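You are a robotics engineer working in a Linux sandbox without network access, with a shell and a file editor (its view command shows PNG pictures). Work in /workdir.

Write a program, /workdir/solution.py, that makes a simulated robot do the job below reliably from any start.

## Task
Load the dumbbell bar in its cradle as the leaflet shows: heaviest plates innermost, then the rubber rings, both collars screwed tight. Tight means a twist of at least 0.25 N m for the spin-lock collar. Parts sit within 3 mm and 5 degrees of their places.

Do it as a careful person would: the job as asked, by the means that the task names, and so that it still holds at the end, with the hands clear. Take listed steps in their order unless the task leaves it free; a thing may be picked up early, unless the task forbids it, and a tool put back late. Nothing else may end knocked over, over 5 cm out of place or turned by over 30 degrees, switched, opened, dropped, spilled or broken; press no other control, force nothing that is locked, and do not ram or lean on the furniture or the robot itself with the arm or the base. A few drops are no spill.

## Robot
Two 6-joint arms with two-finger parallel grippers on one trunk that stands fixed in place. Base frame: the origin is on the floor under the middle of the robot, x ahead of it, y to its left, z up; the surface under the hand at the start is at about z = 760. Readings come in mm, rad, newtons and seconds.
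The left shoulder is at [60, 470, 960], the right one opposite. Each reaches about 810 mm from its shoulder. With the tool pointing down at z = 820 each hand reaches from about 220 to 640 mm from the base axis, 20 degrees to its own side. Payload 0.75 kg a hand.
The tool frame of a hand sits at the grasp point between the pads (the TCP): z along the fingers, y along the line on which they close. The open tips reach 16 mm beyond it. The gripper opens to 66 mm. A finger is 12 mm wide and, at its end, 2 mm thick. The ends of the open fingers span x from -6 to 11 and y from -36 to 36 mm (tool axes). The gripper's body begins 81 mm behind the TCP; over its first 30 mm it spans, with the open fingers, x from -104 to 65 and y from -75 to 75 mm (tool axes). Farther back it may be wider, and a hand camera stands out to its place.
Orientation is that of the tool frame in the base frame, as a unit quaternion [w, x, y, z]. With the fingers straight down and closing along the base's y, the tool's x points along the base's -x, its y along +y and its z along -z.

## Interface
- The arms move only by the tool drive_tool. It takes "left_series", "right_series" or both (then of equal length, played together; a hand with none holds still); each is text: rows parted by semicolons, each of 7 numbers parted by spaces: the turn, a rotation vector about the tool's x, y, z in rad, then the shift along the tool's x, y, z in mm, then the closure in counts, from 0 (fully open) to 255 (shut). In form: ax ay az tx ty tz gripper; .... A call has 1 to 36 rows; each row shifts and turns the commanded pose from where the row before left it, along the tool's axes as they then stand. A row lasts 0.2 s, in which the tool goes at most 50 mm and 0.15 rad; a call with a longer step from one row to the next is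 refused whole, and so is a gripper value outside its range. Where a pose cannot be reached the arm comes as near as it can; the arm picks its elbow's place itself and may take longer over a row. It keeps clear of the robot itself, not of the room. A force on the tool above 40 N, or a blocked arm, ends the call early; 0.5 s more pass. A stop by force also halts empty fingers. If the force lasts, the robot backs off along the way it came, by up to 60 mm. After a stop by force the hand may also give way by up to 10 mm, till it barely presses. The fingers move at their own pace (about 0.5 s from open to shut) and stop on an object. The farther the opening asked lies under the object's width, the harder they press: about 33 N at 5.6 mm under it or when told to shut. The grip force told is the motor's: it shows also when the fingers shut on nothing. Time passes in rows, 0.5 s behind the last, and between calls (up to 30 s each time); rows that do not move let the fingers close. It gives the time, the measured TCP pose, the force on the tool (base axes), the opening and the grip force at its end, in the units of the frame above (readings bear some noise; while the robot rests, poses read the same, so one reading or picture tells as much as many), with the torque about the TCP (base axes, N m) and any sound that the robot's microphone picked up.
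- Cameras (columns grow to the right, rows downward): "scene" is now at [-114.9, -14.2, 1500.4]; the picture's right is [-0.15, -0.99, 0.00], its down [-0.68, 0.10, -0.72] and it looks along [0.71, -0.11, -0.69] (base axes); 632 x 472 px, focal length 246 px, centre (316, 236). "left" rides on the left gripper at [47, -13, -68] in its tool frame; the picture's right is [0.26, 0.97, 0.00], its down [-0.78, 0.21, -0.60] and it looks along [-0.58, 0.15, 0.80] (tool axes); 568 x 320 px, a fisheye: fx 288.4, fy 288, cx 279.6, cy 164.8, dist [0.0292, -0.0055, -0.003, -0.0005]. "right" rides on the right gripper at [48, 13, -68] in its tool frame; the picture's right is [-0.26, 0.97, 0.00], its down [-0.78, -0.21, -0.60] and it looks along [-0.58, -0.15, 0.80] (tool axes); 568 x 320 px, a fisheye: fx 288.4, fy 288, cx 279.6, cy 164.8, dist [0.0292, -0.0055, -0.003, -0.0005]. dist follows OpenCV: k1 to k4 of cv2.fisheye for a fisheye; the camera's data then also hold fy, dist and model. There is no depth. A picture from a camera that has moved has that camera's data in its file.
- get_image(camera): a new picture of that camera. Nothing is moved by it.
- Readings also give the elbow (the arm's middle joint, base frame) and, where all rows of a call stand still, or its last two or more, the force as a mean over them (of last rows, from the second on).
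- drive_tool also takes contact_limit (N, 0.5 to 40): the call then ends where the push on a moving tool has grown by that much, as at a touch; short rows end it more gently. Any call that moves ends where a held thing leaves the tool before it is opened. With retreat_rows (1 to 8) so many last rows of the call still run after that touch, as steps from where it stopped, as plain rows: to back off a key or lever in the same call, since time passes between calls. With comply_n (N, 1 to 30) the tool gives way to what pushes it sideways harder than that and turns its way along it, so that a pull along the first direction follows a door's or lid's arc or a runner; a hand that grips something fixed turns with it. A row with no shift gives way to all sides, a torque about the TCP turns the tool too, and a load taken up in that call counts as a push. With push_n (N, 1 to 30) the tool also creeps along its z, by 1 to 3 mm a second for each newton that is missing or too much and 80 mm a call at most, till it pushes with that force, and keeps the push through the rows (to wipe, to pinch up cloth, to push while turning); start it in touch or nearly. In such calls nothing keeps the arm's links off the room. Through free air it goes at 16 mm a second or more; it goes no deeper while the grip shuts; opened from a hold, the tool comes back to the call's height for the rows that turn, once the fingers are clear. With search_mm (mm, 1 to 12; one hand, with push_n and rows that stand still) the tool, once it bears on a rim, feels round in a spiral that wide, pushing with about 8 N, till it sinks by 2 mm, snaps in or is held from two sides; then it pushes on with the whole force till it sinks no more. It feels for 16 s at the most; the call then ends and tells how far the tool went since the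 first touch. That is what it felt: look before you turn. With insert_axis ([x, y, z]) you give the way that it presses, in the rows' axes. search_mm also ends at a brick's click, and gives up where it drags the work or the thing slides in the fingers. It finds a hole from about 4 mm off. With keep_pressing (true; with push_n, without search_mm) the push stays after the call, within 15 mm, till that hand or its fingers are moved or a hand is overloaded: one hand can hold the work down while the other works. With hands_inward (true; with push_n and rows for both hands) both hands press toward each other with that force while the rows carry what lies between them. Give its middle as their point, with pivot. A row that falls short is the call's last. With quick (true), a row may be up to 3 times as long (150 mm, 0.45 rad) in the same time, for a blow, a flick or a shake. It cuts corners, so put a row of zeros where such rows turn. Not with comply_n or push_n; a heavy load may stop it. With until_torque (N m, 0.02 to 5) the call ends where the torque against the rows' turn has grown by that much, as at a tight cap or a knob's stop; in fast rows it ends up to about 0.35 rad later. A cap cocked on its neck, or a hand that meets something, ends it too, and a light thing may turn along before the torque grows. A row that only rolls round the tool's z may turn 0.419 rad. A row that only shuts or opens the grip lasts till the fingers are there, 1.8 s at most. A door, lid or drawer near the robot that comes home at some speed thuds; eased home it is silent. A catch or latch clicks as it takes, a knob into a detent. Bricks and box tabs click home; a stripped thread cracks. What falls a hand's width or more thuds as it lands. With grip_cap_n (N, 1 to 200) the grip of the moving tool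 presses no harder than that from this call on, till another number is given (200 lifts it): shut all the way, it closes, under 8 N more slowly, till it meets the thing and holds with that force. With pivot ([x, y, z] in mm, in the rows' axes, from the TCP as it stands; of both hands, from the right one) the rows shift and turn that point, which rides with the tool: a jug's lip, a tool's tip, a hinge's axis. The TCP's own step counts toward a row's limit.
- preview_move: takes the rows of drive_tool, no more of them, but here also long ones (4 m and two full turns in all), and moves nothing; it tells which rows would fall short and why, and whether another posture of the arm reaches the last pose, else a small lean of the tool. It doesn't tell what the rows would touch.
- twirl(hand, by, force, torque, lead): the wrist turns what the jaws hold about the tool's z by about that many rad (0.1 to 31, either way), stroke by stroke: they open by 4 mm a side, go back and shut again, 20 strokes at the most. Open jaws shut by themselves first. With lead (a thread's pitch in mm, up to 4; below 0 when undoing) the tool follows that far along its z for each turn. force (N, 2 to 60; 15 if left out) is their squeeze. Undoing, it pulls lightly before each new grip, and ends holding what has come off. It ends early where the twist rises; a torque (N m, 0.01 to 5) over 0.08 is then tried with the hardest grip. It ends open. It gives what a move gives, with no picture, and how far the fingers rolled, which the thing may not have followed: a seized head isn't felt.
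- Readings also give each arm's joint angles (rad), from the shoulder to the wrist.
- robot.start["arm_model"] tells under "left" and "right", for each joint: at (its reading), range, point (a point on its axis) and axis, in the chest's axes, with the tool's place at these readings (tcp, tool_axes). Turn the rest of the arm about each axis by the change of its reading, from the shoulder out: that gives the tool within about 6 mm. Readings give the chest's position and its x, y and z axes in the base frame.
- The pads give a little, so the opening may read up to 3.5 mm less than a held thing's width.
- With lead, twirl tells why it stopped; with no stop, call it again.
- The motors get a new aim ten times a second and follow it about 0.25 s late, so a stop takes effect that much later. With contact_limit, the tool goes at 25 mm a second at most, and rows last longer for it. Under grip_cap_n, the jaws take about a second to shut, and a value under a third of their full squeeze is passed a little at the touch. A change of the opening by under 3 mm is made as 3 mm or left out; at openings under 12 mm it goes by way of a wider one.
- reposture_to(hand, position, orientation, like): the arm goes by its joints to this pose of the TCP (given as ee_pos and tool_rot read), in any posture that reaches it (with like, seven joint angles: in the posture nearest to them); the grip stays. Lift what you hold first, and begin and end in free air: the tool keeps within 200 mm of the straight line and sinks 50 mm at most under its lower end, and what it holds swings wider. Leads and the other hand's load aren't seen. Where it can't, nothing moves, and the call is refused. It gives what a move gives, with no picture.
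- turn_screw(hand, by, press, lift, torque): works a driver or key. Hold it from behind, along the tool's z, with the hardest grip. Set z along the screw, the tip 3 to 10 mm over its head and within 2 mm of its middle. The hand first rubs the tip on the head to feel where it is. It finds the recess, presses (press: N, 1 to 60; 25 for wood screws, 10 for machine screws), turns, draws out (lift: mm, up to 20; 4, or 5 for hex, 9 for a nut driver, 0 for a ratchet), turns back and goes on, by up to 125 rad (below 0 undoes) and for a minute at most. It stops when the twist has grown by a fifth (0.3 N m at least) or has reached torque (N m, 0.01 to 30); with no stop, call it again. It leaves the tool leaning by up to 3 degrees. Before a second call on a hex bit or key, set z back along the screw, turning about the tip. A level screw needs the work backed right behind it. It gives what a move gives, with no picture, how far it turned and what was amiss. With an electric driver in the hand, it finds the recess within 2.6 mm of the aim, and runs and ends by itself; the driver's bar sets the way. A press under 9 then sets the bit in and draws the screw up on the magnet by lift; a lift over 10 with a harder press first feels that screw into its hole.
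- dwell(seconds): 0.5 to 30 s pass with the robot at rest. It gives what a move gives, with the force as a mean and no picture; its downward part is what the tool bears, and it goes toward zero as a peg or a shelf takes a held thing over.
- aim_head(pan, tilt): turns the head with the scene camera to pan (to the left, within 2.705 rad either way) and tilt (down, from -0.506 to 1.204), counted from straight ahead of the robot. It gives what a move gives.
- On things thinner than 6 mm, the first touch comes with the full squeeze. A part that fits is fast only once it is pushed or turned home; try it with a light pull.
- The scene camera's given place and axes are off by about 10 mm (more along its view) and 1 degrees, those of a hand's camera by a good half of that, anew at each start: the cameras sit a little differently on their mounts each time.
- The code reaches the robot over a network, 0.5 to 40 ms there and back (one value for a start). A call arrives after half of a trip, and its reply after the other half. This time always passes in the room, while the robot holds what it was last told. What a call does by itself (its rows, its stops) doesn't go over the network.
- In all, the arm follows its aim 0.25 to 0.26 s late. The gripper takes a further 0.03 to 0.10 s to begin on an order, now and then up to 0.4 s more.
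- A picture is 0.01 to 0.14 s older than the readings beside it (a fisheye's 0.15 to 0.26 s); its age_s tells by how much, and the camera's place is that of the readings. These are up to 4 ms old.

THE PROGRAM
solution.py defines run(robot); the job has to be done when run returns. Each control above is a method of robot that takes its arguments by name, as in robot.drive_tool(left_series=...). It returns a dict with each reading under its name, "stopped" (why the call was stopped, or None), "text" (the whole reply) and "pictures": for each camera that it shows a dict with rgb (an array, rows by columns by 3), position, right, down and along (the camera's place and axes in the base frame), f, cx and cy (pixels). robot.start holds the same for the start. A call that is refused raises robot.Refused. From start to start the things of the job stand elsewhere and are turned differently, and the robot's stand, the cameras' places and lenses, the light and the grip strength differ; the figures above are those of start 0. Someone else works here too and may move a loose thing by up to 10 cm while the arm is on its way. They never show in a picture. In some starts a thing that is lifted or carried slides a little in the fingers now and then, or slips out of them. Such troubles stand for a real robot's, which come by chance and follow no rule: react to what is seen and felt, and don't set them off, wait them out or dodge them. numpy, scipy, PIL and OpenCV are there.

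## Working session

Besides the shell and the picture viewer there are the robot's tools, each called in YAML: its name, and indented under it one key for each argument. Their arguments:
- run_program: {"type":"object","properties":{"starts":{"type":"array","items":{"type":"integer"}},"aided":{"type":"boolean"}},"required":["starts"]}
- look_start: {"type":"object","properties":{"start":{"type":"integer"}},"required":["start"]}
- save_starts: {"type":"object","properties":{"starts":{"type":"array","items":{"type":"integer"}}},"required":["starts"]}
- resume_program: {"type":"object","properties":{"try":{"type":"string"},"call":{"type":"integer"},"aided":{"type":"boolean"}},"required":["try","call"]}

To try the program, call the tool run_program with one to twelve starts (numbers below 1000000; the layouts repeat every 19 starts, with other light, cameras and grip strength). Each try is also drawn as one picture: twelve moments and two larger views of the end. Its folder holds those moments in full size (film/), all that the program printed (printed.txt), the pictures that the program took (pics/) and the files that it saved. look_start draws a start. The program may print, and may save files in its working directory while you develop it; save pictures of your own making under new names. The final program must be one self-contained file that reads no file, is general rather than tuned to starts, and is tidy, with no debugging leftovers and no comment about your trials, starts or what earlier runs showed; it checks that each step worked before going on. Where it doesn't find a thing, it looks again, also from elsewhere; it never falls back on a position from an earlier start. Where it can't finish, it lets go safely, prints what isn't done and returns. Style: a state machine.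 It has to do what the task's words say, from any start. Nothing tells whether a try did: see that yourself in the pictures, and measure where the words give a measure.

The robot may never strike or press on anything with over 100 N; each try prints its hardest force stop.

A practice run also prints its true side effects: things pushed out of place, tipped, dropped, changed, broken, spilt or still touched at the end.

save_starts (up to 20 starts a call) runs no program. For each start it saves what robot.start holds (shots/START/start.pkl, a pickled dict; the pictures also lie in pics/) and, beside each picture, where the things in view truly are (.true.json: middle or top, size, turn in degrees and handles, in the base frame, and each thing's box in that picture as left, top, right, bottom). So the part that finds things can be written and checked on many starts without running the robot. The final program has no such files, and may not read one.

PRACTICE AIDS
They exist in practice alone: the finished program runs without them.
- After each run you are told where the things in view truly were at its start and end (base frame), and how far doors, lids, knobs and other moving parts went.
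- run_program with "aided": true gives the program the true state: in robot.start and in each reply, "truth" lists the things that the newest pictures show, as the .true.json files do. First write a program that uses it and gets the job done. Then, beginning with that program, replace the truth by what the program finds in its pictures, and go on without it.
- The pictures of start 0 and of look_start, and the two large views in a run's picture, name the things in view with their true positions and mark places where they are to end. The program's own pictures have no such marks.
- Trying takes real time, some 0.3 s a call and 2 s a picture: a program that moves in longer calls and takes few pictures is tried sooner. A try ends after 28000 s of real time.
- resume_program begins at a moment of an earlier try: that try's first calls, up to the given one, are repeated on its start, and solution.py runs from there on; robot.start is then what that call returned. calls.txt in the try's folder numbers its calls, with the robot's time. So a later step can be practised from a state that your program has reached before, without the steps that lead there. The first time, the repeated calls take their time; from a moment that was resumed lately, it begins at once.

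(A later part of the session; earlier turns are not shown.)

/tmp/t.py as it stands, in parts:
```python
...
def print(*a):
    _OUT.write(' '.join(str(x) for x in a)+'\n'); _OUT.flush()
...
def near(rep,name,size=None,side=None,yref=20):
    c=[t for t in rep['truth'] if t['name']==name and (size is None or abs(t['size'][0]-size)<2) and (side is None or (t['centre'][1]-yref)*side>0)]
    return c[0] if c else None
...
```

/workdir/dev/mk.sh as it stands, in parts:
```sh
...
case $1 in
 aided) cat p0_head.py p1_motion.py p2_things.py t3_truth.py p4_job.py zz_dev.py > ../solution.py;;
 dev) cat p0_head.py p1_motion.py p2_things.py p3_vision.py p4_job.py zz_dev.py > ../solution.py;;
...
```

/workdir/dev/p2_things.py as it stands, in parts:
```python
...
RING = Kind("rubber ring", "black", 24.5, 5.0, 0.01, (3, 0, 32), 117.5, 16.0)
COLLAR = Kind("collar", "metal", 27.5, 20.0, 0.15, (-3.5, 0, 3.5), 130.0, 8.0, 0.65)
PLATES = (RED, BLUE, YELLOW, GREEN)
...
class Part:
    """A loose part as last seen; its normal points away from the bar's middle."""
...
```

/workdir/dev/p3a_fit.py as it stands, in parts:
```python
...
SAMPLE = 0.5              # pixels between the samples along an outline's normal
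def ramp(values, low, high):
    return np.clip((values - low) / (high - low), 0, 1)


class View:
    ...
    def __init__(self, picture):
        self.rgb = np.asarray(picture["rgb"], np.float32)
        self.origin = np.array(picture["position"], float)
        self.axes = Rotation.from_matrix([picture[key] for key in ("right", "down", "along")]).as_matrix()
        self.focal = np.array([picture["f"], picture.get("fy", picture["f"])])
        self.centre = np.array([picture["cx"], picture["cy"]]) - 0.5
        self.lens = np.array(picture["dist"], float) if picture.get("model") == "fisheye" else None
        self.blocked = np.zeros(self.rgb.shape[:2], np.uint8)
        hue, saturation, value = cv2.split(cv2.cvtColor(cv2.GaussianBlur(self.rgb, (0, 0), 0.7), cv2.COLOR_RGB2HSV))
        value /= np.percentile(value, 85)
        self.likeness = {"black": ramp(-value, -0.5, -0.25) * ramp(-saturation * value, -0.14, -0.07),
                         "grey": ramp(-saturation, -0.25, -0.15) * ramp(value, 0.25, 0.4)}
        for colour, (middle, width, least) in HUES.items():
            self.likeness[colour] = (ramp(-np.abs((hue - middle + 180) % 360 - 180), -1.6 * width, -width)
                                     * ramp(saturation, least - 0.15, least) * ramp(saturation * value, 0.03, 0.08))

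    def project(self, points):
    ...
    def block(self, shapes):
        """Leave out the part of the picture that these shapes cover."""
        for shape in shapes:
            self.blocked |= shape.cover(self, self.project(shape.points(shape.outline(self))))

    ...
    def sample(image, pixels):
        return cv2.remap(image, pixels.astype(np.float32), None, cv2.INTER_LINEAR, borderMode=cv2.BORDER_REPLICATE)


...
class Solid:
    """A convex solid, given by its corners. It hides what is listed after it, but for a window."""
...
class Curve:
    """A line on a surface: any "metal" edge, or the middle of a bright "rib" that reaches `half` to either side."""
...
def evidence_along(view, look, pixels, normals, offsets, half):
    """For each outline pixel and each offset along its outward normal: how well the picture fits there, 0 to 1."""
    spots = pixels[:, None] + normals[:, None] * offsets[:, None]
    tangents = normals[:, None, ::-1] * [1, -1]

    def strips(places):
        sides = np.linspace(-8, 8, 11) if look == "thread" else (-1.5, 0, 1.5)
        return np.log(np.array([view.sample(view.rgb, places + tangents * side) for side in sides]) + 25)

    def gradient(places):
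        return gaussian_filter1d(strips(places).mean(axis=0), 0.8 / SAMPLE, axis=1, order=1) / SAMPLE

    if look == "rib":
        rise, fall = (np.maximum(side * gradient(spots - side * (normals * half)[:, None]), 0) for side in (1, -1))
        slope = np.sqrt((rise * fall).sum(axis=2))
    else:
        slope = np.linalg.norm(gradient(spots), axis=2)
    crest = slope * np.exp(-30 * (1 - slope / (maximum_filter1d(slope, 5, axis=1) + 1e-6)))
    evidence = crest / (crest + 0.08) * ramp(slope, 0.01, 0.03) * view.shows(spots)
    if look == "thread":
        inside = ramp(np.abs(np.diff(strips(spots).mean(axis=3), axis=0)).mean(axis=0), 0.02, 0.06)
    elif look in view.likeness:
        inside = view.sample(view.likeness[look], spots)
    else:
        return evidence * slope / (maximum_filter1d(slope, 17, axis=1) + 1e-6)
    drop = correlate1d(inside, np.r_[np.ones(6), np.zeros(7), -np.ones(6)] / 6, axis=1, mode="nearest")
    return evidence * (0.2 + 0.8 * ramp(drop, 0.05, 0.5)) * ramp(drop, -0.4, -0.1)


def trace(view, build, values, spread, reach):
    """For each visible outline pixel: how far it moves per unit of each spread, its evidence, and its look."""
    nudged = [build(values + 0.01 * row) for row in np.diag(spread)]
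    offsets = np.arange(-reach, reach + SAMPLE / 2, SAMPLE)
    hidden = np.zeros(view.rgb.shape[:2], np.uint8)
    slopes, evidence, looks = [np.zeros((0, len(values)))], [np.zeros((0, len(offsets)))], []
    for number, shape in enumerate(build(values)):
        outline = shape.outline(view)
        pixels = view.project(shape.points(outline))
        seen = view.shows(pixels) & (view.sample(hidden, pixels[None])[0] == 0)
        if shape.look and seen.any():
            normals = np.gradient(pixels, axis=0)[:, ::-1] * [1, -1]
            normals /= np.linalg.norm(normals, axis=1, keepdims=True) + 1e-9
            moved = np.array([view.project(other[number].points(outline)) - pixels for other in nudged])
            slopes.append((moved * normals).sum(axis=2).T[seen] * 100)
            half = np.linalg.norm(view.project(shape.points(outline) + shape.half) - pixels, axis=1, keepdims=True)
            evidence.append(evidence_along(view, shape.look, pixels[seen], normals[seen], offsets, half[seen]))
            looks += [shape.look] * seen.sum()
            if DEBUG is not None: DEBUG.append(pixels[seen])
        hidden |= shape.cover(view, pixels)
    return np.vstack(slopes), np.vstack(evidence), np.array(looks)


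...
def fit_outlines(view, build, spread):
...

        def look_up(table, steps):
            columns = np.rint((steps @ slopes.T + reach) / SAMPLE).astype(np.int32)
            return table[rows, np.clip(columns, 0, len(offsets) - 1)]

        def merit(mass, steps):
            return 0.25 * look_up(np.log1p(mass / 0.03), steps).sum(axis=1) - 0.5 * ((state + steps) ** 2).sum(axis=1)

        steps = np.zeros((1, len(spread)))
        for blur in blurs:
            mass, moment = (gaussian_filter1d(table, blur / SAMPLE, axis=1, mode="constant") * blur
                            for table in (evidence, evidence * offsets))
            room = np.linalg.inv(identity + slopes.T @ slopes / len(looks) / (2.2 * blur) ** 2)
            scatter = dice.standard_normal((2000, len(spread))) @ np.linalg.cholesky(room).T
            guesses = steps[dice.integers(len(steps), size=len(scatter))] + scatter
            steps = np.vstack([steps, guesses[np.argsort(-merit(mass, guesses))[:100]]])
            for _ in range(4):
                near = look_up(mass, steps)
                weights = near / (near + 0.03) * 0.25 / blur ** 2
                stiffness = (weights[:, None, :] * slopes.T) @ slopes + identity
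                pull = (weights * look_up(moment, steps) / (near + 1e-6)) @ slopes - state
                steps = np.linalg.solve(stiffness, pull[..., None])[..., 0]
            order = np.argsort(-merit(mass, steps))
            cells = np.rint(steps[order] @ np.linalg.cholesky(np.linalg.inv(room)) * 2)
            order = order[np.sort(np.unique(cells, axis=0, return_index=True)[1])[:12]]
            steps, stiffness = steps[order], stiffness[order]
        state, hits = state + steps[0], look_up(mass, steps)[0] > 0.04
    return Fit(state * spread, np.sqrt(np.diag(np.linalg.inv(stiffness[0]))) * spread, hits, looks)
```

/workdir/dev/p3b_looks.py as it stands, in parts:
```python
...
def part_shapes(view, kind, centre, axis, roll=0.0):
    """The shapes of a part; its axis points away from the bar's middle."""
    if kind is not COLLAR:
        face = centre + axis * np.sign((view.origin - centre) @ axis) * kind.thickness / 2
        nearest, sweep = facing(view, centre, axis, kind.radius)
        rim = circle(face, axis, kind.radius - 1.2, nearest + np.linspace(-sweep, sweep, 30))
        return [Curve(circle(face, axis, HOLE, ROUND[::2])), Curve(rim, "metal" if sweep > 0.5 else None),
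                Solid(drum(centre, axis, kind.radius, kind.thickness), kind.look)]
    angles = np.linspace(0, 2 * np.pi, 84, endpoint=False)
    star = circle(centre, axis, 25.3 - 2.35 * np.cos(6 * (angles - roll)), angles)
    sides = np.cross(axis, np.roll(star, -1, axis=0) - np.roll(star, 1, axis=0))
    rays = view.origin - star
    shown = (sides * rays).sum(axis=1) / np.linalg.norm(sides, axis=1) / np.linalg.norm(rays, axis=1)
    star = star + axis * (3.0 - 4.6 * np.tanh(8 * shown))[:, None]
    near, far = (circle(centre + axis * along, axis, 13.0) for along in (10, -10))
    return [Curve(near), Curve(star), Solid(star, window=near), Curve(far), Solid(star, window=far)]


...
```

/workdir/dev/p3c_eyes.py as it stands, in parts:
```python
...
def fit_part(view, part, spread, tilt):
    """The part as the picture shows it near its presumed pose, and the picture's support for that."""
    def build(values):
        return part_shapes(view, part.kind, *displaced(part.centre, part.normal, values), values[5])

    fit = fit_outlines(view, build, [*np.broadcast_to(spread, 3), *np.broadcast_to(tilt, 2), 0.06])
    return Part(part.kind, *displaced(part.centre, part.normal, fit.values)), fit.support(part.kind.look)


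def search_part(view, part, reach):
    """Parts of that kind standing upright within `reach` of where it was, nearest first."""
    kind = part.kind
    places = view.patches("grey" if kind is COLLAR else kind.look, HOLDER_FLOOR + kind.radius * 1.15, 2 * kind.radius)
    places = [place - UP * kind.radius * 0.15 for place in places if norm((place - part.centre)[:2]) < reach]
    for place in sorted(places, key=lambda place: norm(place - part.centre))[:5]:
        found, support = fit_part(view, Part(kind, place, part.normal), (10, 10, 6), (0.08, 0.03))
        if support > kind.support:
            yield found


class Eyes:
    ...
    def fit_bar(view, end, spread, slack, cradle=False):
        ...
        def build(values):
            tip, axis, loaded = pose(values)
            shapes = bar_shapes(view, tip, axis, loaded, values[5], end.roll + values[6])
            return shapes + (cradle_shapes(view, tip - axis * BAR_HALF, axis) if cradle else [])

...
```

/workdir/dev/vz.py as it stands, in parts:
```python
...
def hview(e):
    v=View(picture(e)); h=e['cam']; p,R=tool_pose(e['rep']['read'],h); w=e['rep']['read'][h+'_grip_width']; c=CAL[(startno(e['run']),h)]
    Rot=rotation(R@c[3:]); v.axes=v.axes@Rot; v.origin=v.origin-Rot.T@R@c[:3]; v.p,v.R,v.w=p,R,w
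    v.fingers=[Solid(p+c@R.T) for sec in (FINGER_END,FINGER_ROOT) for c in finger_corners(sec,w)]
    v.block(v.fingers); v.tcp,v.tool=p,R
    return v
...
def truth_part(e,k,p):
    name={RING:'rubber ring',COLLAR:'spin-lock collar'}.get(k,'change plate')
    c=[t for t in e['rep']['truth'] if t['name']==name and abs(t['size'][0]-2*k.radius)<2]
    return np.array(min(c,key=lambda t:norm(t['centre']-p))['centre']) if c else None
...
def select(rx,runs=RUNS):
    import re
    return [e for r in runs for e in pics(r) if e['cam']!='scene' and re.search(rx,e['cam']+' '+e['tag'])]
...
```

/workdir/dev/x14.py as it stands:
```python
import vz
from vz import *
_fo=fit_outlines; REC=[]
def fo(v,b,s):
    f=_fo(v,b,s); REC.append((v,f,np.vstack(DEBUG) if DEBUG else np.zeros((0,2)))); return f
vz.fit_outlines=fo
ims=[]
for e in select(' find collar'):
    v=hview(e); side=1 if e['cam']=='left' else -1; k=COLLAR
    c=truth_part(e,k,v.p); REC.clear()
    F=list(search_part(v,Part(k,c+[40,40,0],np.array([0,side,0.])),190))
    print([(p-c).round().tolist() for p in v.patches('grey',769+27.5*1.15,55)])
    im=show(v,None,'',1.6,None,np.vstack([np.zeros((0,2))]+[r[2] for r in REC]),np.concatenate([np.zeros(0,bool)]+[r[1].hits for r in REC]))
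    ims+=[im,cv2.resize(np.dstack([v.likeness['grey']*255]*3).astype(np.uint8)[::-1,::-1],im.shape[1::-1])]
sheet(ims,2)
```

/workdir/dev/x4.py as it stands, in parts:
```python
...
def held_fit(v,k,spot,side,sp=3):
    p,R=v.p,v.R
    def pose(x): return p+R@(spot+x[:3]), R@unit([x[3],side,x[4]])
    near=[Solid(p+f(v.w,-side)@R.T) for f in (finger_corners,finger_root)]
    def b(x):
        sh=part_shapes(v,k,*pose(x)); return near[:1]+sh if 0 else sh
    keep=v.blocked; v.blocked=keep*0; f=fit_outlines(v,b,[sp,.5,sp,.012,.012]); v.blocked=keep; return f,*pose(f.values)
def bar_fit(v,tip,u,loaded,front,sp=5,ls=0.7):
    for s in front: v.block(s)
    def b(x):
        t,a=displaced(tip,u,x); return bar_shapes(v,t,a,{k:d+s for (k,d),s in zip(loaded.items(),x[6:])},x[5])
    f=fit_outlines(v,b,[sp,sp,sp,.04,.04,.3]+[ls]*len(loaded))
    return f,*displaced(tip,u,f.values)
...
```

View /workdir/view/a.png

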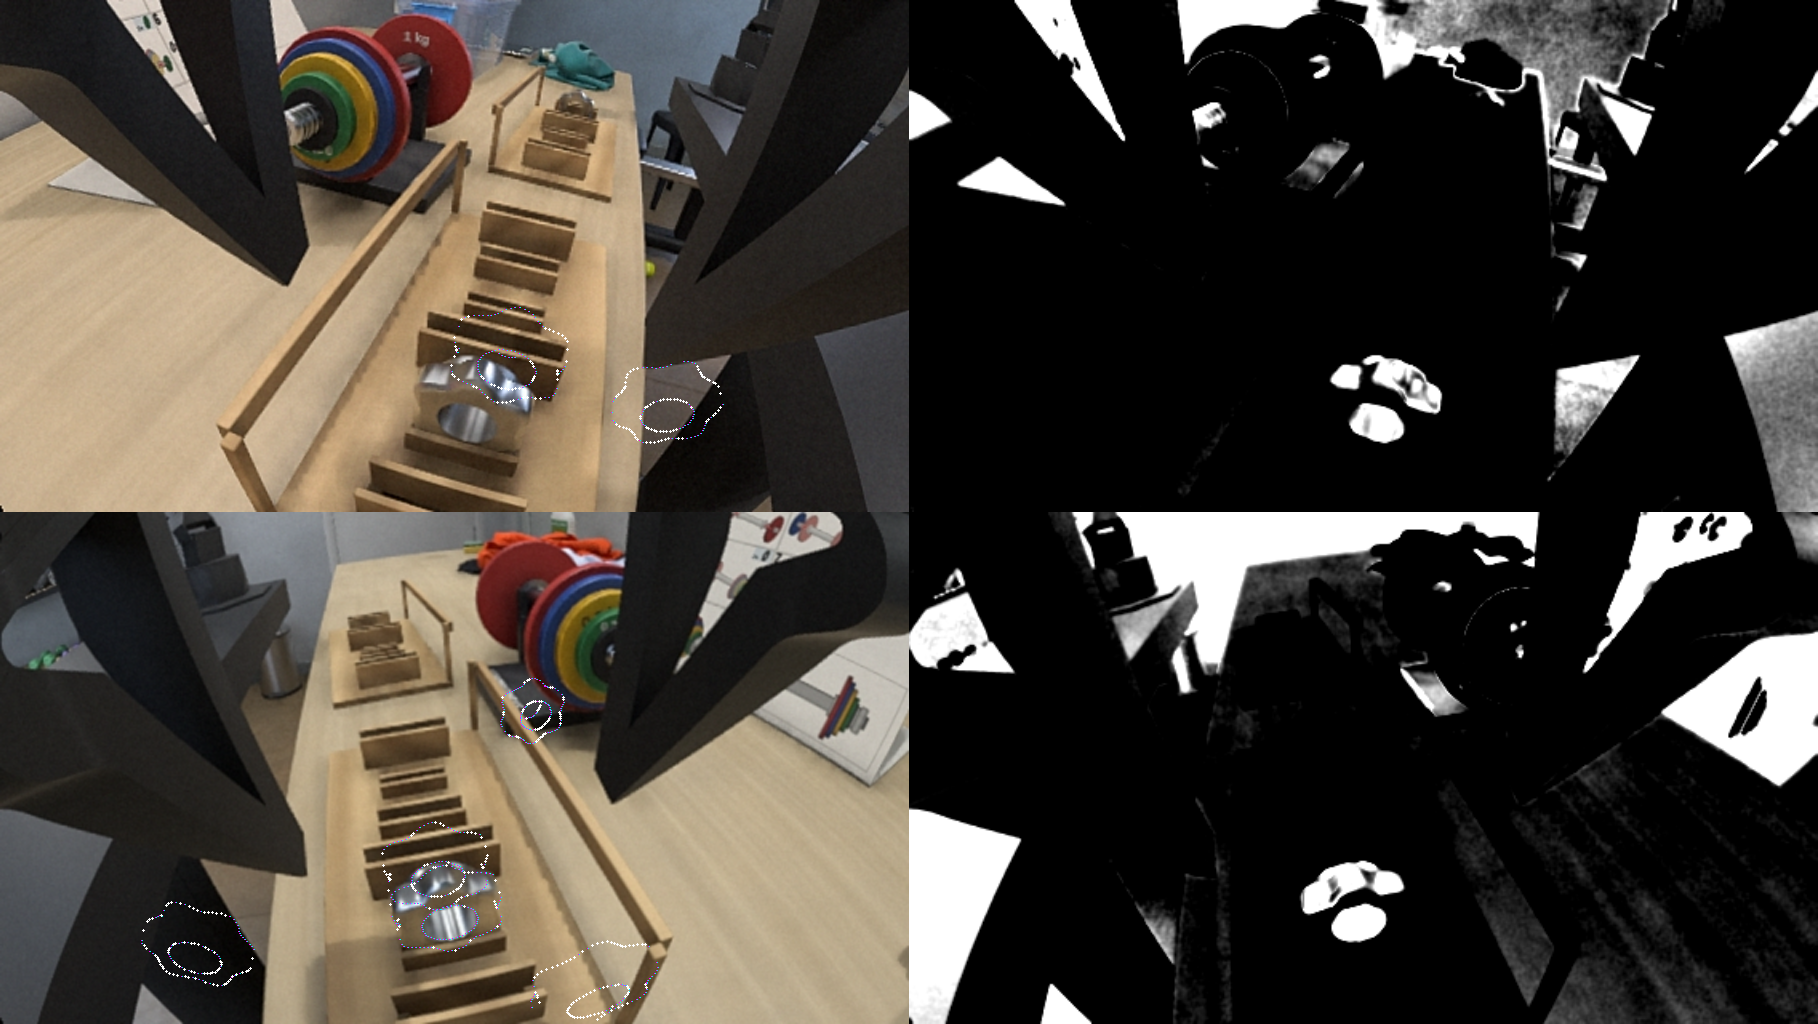

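```bash
cd /workdir/dev; python3 - <<'E'
s=open('p3a_fit.py').read()
s=s.replace('''        self.likeness = {"black": ramp(-value, -0.5, -0.25) * ramp(-saturation * value, -0.14, -0.07),
                         "grey": ramp(-saturation, -0.25, -0.15) * ramp(value, 0.25, 0.4)}
''','''        wooden = (np.abs(hue - 35) < 15) & (saturation > 0.12) & (value > 0.6)
        wood = np.median(saturation[wooden]) if wooden.any() else 0.35
        paleness = np.where(np.abs(hue - 35) < 30, ramp(-saturation / wood, -0.7, -0.4), ramp(-saturation, -0.4, -0.3))
        self.likeness = {"black": ramp(-value, -0.5, -0.25) * ramp(-saturation * value, -0.14, -0.07),
                         "chrome": (paleness * ramp(value, 0.2, 0.35)).astype(np.float32)}
''')
old=s[s.index('    if look == "thread":\n        inside'):s.index("def trace(")]
new='''    if look in ("metal", "chrome", "rib"):
        evidence *= slope / (maximum_filter1d(slope, 17, axis=1) + 1e-6)
    if look == "thread":
        inside = ramp(np.abs(np.diff(strips(spots).mean(axis=3), axis=0)).mean(axis=0), 0.02, 0.06)
    elif look in view.likeness:
        inside = view.sample(view.likeness[look], spots)
    else:
        return evidence
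    drop = correlate1d(inside, np.r_[np.ones(6), np.zeros(7), -np.ones(6)] / 6, axis=1, mode="nearest")
    if look == "chrome":
        return evidence * (0.35 + 0.65 * ramp(drop, 0.05, 0.5))
    return evidence * (0.2 + 0.8 * ramp(drop, 0.05, 0.5)) * ramp(drop, -0.4, -0.1)


'''
s=s.replace(old,new)
open('p3a_fit.py','w').write(s)
s=open('p3b_looks.py').read()
s=s.replace("[Curve(near), Curve(star), Solid","[Curve(near, kind.look), Curve(star, kind.look), Solid")
open('p3b_looks.py','w').write(s)
s=open('p2_things.py').read()
s=s.replace('"collar", "metal"','"collar", "chrome"')
open('p2_things.py','w').write(s)
s=open('p3c_eyes.py').read()
s=s.replace('"grey" if kind is COLLAR else kind.look','kind.look')
open('p3c_eyes.py','w').write(s)
E
sed -i "s/'grey'/'chrome'/g" x14.py; cat >> x14.py <<'E'
for e in select(' find collar'):
    v=hview(e); side=1 if e['cam']=='left' else -1; c=truth_part(e,COLLAR,v.p)
    P=v.project(part_shapes(v,COLLAR,c,np.array([0,side,0.]))[0].corners); n=np.gradient(P,axis=0)[:,::-1]*[1,-1]; print('outward?',np.sign(((P-P.mean(0))*n).sum(1)).mean())
    rng=np.random.default_rng(1)
    for i in range(12):
        d=rng.normal(size=3)*[10,12,3] if i<8 else np.array([0,-46*side*(i-7),0])
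        p,s=fit_part(v,Part(COLLAR,c+d,np.array([0,side,0.])),(10,10,6),(.08,.03)); print(d,p.centre-c,round(s,2))
E
python3 x14.py
```

```text
[[-95.0, -32.0, 5.0], [-9.0, -7.0, 5.0], [80.0, -188.0, 5.0], [115.0, -197.0, 5.0], [271.0, -273.0, 5.0], [323.0, -370.0, 5.0], [346.0, -427.0, 5.0], [263.0, -560.0, 5.0]]
[[-149.0, -35.0, 5.0], [-2.0, -16.0, 5.0], [-9.0, 10.0, 5.0], [110.0, 183.0, 5.0], [246.0, 373.0, 5.0], [246.0, 514.0, 5.0]]
outward? 1.0
[3.5 9.9 1. ] [-2.   6.9  2.8] 0.67
[-13.   10.9   1.3] [-1.9  6.8  2.4] 0.68
[-5.4  7.   1.1] [-1.9  6.3  1.9] 0.72
[2.9 0.3 1.6] [-1.9  7.1  2.8] 0.61
[-7.4 -2.  -1.4] [-1.9  6.4  2.1] 0.66
[ 6.   0.5 -0.9] [-2.   6.4  1.9] 0.69
[-7.8 -3.1  0. ] [-1.8  6.3  1.6] 0.71
[-2.8 15.5  3. ] [-2.   7.2  3.1] 0.67
[  0 -46   0] [-12.2 -38.5  -6.8] 0.41
[  0 -92   0] [  2.1 -96.8  -7.8] 0.48
[   0 -138    0] [  -0.4 -126.4   -0.8] 0.3
[   0 -184    0] [  12.  -191.4   -2.6] 0.21
outward? 1.0
[3.5 9.9 1. ] [-2.3 -4.8  3.1] 0.7
[-13.   10.9   1.3] [-1.4 19.3  6.9] 0.5
[-5.4  7.   1.1] [-2.3 -5.   3.5] 0.67
[2.9 0.3 1.6] [-2.4 -5.   3.7] 0.73
[-7.4 -2.  -1.4] [-2.3 -4.5  2.8] 0.7
[ 6.   0.5 -0.9] [-2.4 -5.   3.5] 0.7
[-7.8 -3.1  0. ] [-2.3 -5.   3.6] 0.71
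[-2.8 15.5  3. ] [ 0.7 18.2  6.2] 0.5
[ 0 46  0] [-2.7 33.2 -9.3] 0.5
[ 0 92  0] [-2.  76.4 -2.3] 0.46
[  0 138   0] [  7.  135.5  -1.7] 0.42
[  0 184   0] [ -1.4 189.2  12.3] 0.39
```

```bash
cd /workdir/dev; python3 - <<'E'
s=open('p3a_fit.py').read()
old=s[s.index("        steps = np.zeros((1, len(spread)))"):s.index("            steps = np.vstack([steps, guesses")]
new='''        def roots(pixels):
            """Cholesky factor of the precision of a scatter that moves the outlines by about so many pixels."""
            return np.linalg.cholesky(identity + slopes.T @ slopes / len(looks) / pixels ** 2)

        def scatter(pixels, count):
            return dice.standard_normal((count, len(spread))) @ np.linalg.inv(roots(pixels))

        steps = np.zeros((1, len(spread)))
        for blur in blurs:
            mass, moment = (gaussian_filter1d(table, blur / SAMPLE, axis=1, mode="constant") * blur
                            for table in (evidence, evidence * offsets))
            guesses = np.vstack([steps[dice.integers(len(steps), size=1500)] + scatter(2.2 * blur, 1500),
                                 scatter(reach / 2, 1500)])
'''
s=s.replace(old,new)
s=s.replace("cells = np.rint(steps[order] @ np.linalg.cholesky(np.linalg.inv(room)) * 2)","cells = np.rint(steps[order] @ roots(2.2 * blur) * 2)")
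s=s.replace("return_index=True)[1])[:12]]","return_index=True)[1])[:20]]")
open('p3a_fit.py','w').write(s)
s=open('x4.py').read()
s=s.replace("    near=[Solid(p+f(v.w,-side)@R.T) for f in (finger_corners,finger_root)]\n","").replace("    for s in front: v.block(s)\n","    v.block(front)\n").replace("return near[:1]+sh if 0 else sh","return sh")
open('x4.py','w').write(s)
E
python3 x14.py | tail -26; time python3 x4.py
```

```text
outward? 1.0
[3.5 9.9 1. ] [-1.8  6.6  2.2] 0.7
[-13.   10.9   1.3] [-2.   6.7  2.5] 0.65
[-5.4  7.   1.1] [-2.   7.   2.8] 0.67
[2.9 0.3 1.6] [-1.9  6.7  2.3] 0.66
[-7.4 -2.  -1.4] [-1.9  6.6  2.2] 0.7
[ 6.   0.5 -0.9] [-2.   6.7  2.3] 0.67
[-7.8 -3.1  0. ] [-2.2  6.8  2.6] 0.68
[-2.8 15.5  3. ] [-2.2  7.3  3.2] 0.71
[  0 -46   0] [  2.8 -63.2   3.9] 0.29
[  0 -92   0] [  2.1 -96.7  -7.8] 0.44
[   0 -138    0] [  -3.8 -133.1   -1.6] 0.36
[   0 -184    0] [  -4.  -190.7    0.1] 0.25
outward? 1.0
[3.5 9.9 1. ] [-2.1 -5.2  3.6] 0.67
[-13.   10.9   1.3] [ 0.6 17.4  7.2] 0.47
[-5.4  7.   1.1] [-2.  -4.6  2.8] 0.68
[2.9 0.3 1.6] [-2.5 -5.5  4.1] 0.7
[-7.4 -2.  -1.4] [-2.3 -4.5  2.7] 0.66
[ 6.   0.5 -0.9] [-2.5 -5.3  3.9] 0.68
[-7.8 -3.1  0. ] [-2.4 -5.1  3.5] 0.69
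[-2.8 15.5  3. ] [-2.8 17.7 10.2] 0.44
[ 0 46  0] [ 1.5 24.3  0.3] 0.53
[ 0 92  0] [ 0.6 78.  -4.6] 0.47
[  0 138   0] [  6.2 131.3   1.6] 0.42
[  0 184   0] [ -8.7 183.2   1.8] 0.23
2 l red    err [0.4 0.  1. ] held [16.9 -0.2 37. ] [-0.  0.] 0.79 bar [-1.8 -2.   0.4  1.1  1.4  0. ] [] 0.85 0.84 0.92 0.00
2 l red    err [-2.  -5.3  2.3] held [16.5 -0.1 37.1] [0. 0.] 0.84 bar [ 0.8  2.8 -0.1  2.1  0.8  0.3] [] 0.74 0.74 0.36 0.00
2 l red    err [ 0.  -5.9 -0.1] held [16.9  0.  36.9] [0.  0.1] 0.86 bar [-0.6  3.7  1.6  1.   2.2  0.3] [] 0.80 0.75 0.70 0.00
2 r red    err [-0.4  0.2  0.2] held [11.1 -0.1 41.9] [ 0.2 -0.2] 0.78 bar [ 5.8 -3.6 -1.2  2.6  0.6  0.1] [] 0.75 0.78 0.88 0.00
2 r red    err [-0.9  0.   0.1] held [11.2 -0.1 41.4] [ 0.2 -0.3] 0.80 bar [ 5.7 -3.2 -0.8  2.2  0.7  0.2] [] 0.65 0.75 0.75 0.00
2 r red    err [-0.5 -0.1  0.7] held [11.1 -0.2 41.4] [ 0.3 -0.3] 0.78 bar [ 5.  -3.4 -1.1  2.7  0.3  0.1] [] 0.71 0.80 0.88 0.00
2 l blue   err [ 0.6 -0.1  0.8] held [15.5  0.  34. ] [-0.1  0. ] 0.78 bar [-1.2 -2.1  0.5  1.5  1.3 -0.1] [0.1] 0.67 0.65 0.85 0.88
2 l blue   err [-0.7 -0.   1.2] held [15.7 -0.1 33.6] [ 0.1 -0.1] 0.82 bar [-0.4 -2.8  0.6  1.4  1.   0.2] [0.4] 0.84 0.73 0.82 0.79
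2 l blue   err [-3.6 -5.   2.5] held [15.7  0.2 33.6] [ 0.1 -0.1] 0.84 bar [ 2.6  2.6 -0.9  4.5 -0.4  0.4] [-1.] 0.80 0.71 0.00 0.83
2 r blue   err [ 1.1  0.2 -0.3] held [ 9.8 -0.1 38.1] [ 0.3 -0.3] 0.76 bar [ 5.3 -3.  -1.2  2.8  0.6  0.2] [0.3] 0.79 0.52 0.90 0.83
2 r blue   err [ 0.4  0.3 -0.9] held [10.2 -0.3 38.3] [ 0.4 -0.3] 0.77 bar [ 5.1 -3.3 -1.1  2.7  0.9  0.2] [0.4] 0.81 0.62 0.88 0.83
2 r blue   err [ 0.2 -0.3 -0.3] held [ 9.8 -0.1 38.3] [ 0.3 -0.4] 0.78 bar [ 5.  -3.4 -0.6  2.7  1.   0.2] [0.4] 0.82 0.70 0.79 0.82
2 l yellow err [ 0.6 -0.5 -0.5] held [ 7.9  0.3 32.5] [-0.1 -0.3] 0.76 bar [-2.  -2.2  1.1  1.4  1.5  0.1] [0.  0.2] 0.70 0.50 0.88 0.00
2 l yellow err [-0.3  0.5  0.6] held [ 8.2  0.1 32.7] [-0.1 -0.3] 0.75 bar [-1.1 -2.7  1.1  1.2  1.5  0.2] [0.  0.1] 0.75 0.63 0.78 0.00
2 l yellow err [-1.2 -5.6  0.7] held [ 8.3  0.1 32.5] [ 0.  -0.3] 0.76 bar [0.4 2.7 0.6 1.8 1.2 0.3] [0.  0.3] 0.68 0.71 0.08 0.00
2 r yellow err [ 0.  -0.4  0.7] held [ 6.8 -0.6 35.9] [ 0.4 -0.6] 0.72 bar [ 5.8 -3.5 -2.   2.3  0.4  0.2] [0.  0.7] 0.78 0.53 0.90 0.00
2 r yellow err [-0.3  0.8  0.7] held [ 6.9 -0.4 35.7] [ 0.4 -0.5] 0.75 bar [ 5.3 -2.8 -1.7  2.5  0.4  0.1] [0.  0.7] 0.79 0.64 0.83 0.00
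2 r yellow err [ 0.2 -0.1 -0.1] held [ 6.8 -0.3 35.6] [ 0.4 -0.5] 0.76 bar [ 4.8 -3.3 -1.2  2.4  0.4  0.1] [0.2 0.6] 0.75 0.70 0.73 0.00
2 l green  err [-0.   0.6  0.5] held [ 4.6  0.  33.4] [0.1 0. ] 0.76 bar [-1.5 -2.8  0.2  1.6  1.3  0.2] [0.  0.  0.4] 0.81 0.61 0.75 0.00
2 l green  err [-0.9 -0.   0.3] held [ 4.6  0.3 32.9] [ 0.  -0.1] 0.74 bar [-0.5 -2.8  0.5  1.3  1.1  0.2] [0.  0.  0.5] 0.68 0.68 0.75 0.00
2 l green  err [-0.2  0.6 -0. ] held [ 4.5  0.1 32.9] [ 0.1 -0.1] 0.76 bar [-0.7 -3.3  1.2  1.7  1.2  0.2] [0.  0.  0.6] 0.56 0.69 0.85 0.00
2 r green  err [-0.  -0.4  0.5] held [-3.4 -0.4 35.9] [ 0.2 -0.6] 0.75 bar [ 5.7 -3.8 -1.4  2.3  0.5  0.1] [0.  0.8 0.4] 0.71 0.61 0.88 0.00
2 r green  err [-1.   0.3  0.4] held [-3.5 -0.6 36.1] [ 0.4 -0.6] 0.76 bar [ 5.9 -3.6 -1.7  2.1  0.8  0.1] [0.1 0.5 0.2] 0.70 0.62 0.87 0.00
2 r green  err [-0.  -0.1 -0.5] held [-3.5 -0.4 36. ] [ 0.4 -0.6] 0.79 bar [ 5.3 -3.5 -1.   2.   0.6 -0. ] [0.1 0.5 0.3] 0.73 0.68 0.92 0.62
2 l black  err [-1.3 -0.4  1.8] held [ 2.8  0.  29.8] [-0.7 -0.4] 0.62 bar [-1.5 -2.6  0.1  1.7  1.2  0.2] [0.  0.  0.  0.5] 0.65 0.55 0.78 0.00
2 l black  err [-1.1 -0.1  1.3] held [ 2.8 -0.2 29.9] [-0.8 -0.5] 0.62 bar [-0.8 -3.5  0.6  2.   1.5 -0.1] [0.  0.  0.4 0.5] 0.52 0.74 0.86 0.00
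2 l black  err [-1.7  0.6  1.2] held [ 3.   0.  30.2] [-0.3 -0.3] 0.60 bar [-0.1 -3.4  0.2  2.   1.3 -0.1] [0.  0.  0.4 0.6] 0.58 0.78 0.90 0.00
2 r black  err [-1.2 -0.4  1.7] held [-3.6 -0.5 33.6] [ 0.2 -1.8] 0.59 bar [ 5.6 -3.5 -1.5  2.2  0.4  0.1] [0.  0.8 0.4 0.5] 0.73 0.57 0.85 0.00
2 r black  err [-3.4 -0.6  3.3] held [-3.  -0.3 31.7] [ 0.6 -1.9] 0.57 bar [ 5.9 -3.4 -1.8  2.   0.5  0. ] [0.  0.4 0.1 0.4] 0.62 0.70 0.88 0.00
2 r black  err [-0.8  0.1  1.2] held [-3.8 -0.5 34.2] [ 0.3 -1.6] 0.56 bar [ 4.9 -3.3 -1.5  2.1  0.4 -0. ] [-0.   0.4  0.3  0.4] 0.73 0.64 0.91 0.56
11 l red    err [-1.2 -0.5 31.8] held [20.5  0.  42.3] [0.8 0.6] 0.19 bar [ 2.3 -3.7  1.6 -1.6  0.3  0. ] [] 0.88 0.85 0.91 0.00
11 l red    err [-2.6 -0.3 32. ] held [21.1 -0.  42.3] [0.5 0.2] 0.17 bar [ 2.2 -4.1  1.6 -1.1  0.  -0.1] [] 0.91 0.89 0.78 0.00
11 l red    err [-4.3 -0.4 33.7] held [21.8 -0.2 41.1] [0.7 0.4] 0.19 bar [ 2.7 -4.5  1.  -1.1 -0.1 -0.1] [] 0.91 0.90 0.82 0.00
11 r red    err [ 0.3 -0.6  0.7] held [18.3 -0.3 37.1] [ 0.2 -0.4] 0.77 bar [ 0.2  6.7  4.6  0.6 -0.5  0. ] [] 0.88 0.78 0.88 0.00
11 r red    err [-0.9  1.1  0.9] held [17.8 -0.1 37.3] [ 0.1 -0.2] 0.74 bar [ 1.4  7.9  4.6  0.2 -1.2  0.1] [] 0.87 0.79 0.82 0.00
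11 r red    err [-0.3  0.7  1. ] held [17.8 -0.3 37.1] [ 0.1 -0.4] 0.80 bar [ 0.5  6.9  5.   0.5 -0.7  0. ] [] 0.83 0.82 0.91 0.00
11 l blue   err [-0.9 -0.4  0.3] held [16.   0.3 34. ] [ 0.1 -0.1] 0.77 bar [ 2.1 -3.7  0.9 -1.   0.4  0.2] [-0.1] 0.56 0.55 0.90 0.93
11 l blue   err [-0.9  0.5  1. ] held [16.1  0.4 34.4] [ 0.1 -0.2] 0.78 bar [ 1.9 -3.8  0.6 -0.8  0.2  0.2] [0.3] 0.73 0.70 0.80 0.90
11 l blue   err [-0.8  0.1  0.5] held [16.2  0.2 34. ] [ 0.  -0.1] 0.71 bar [ 1.8 -4.2  0.9 -1.   0.4  0.3] [0.] 0.79 0.76 0.38 0.89
0 l red    err [-0.4 -1.2  1.4] held [14.2  0.3 39.3] [-0.  -0.2] 0.71 bar [-0.4 -1.2 -1.3  2.2  2.8 -0.1] [] 0.88 0.91 0.88 0.00
0 l red    err [-0.3  0.2  0.4] held [14.2  0.2 39.1] [-0.  -0.2] 0.71 bar [ 0.3 -2.4  0.6  2.4  3.1  0.1] [] 0.77 0.88 0.86 0.00
0 l red    err [-1.6 -5.3  1.8] held [14.2  0.  39.2] [-0.1 -0.2] 0.66 bar [ 2.2  3.  -0.   3.3  2.8 -0.4] [] 0.88 0.83 0.61 0.00
0 r red    err [-1.3 -0.2  1.3] held [10.6  0.  38.6] [ 0.2 -0.1] 0.77 bar [ 3.   1.8  1.  -0.1  1.3  0.1] [] 0.67 0.78 0.86 0.00
0 r red    err [-1.2  0.6  0.1] held [10.5  0.2 38.6] [ 0.1 -0.1] 0.78 bar [ 3.4  2.7  2.1 -0.3  1.3  0.3] [] 0.68 0.77 0.74 0.00
0 r red    err [-1.2  0.   0. ] held [10.6 -0.1 38.4] [ 0.2 -0.2] 0.76 bar [ 3.1  2.3  2.8 -0.1  1.5  0.4] [] 0.76 0.75 0.78 0.00
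0 l blue   err [0.7 0.  0.1] held [12.9  0.  33.6] [-0.1 -0.2] 0.66 bar [-0.3 -1.9 -0.7  2.4  2.7 -0.1] [0.4] 0.85 0.76 0.88 0.87
0 l blue   err [ 0.5  0.1 -0.1] held [12.9  0.1 33.2] [ 0.  -0.1] 0.67 bar [ 0.6 -2.9  0.7  2.4  3.6  0.1] [0.2] 0.82 0.76 0.93 0.75
0 l blue   err [0.5 0.1 0.1] held [12.3  0.3 33.7] [-0.2 -0.1] 0.64 bar [ 1.  -2.   1.1  2.   3.8  0.1] [-0.2] 0.86 0.77 0.38 0.57
0 r blue   err [-0.2 -0.1  0.9] held [10.9 -0.3 34.6] [ 0.2 -0.2] 0.72 bar [2.7 1.9 1.2 0.3 1.7 0.2] [0.8] 0.79 0.55 0.85 0.86
0 r blue   err [0.5 0.2 0. ] held [10.9 -0.2 34.4] [ 0.3 -0.2] 0.71 bar [2.6 2.1 2.6 0.2 2.  0.3] [0.9] 0.84 0.65 0.76 0.85
0 r blue   err [-2.8 -4.7  2.2] held [11.2 -0.  34.6] [ 0.3 -0.2] 0.73 bar [ 5.7 -2.7  0.5 -2.7 -0.4  0.2] [-0.7] 0.65 0.73 0.33 0.84
real	0m32.032s
user	1m0.707s
sys	0m0.403s
```

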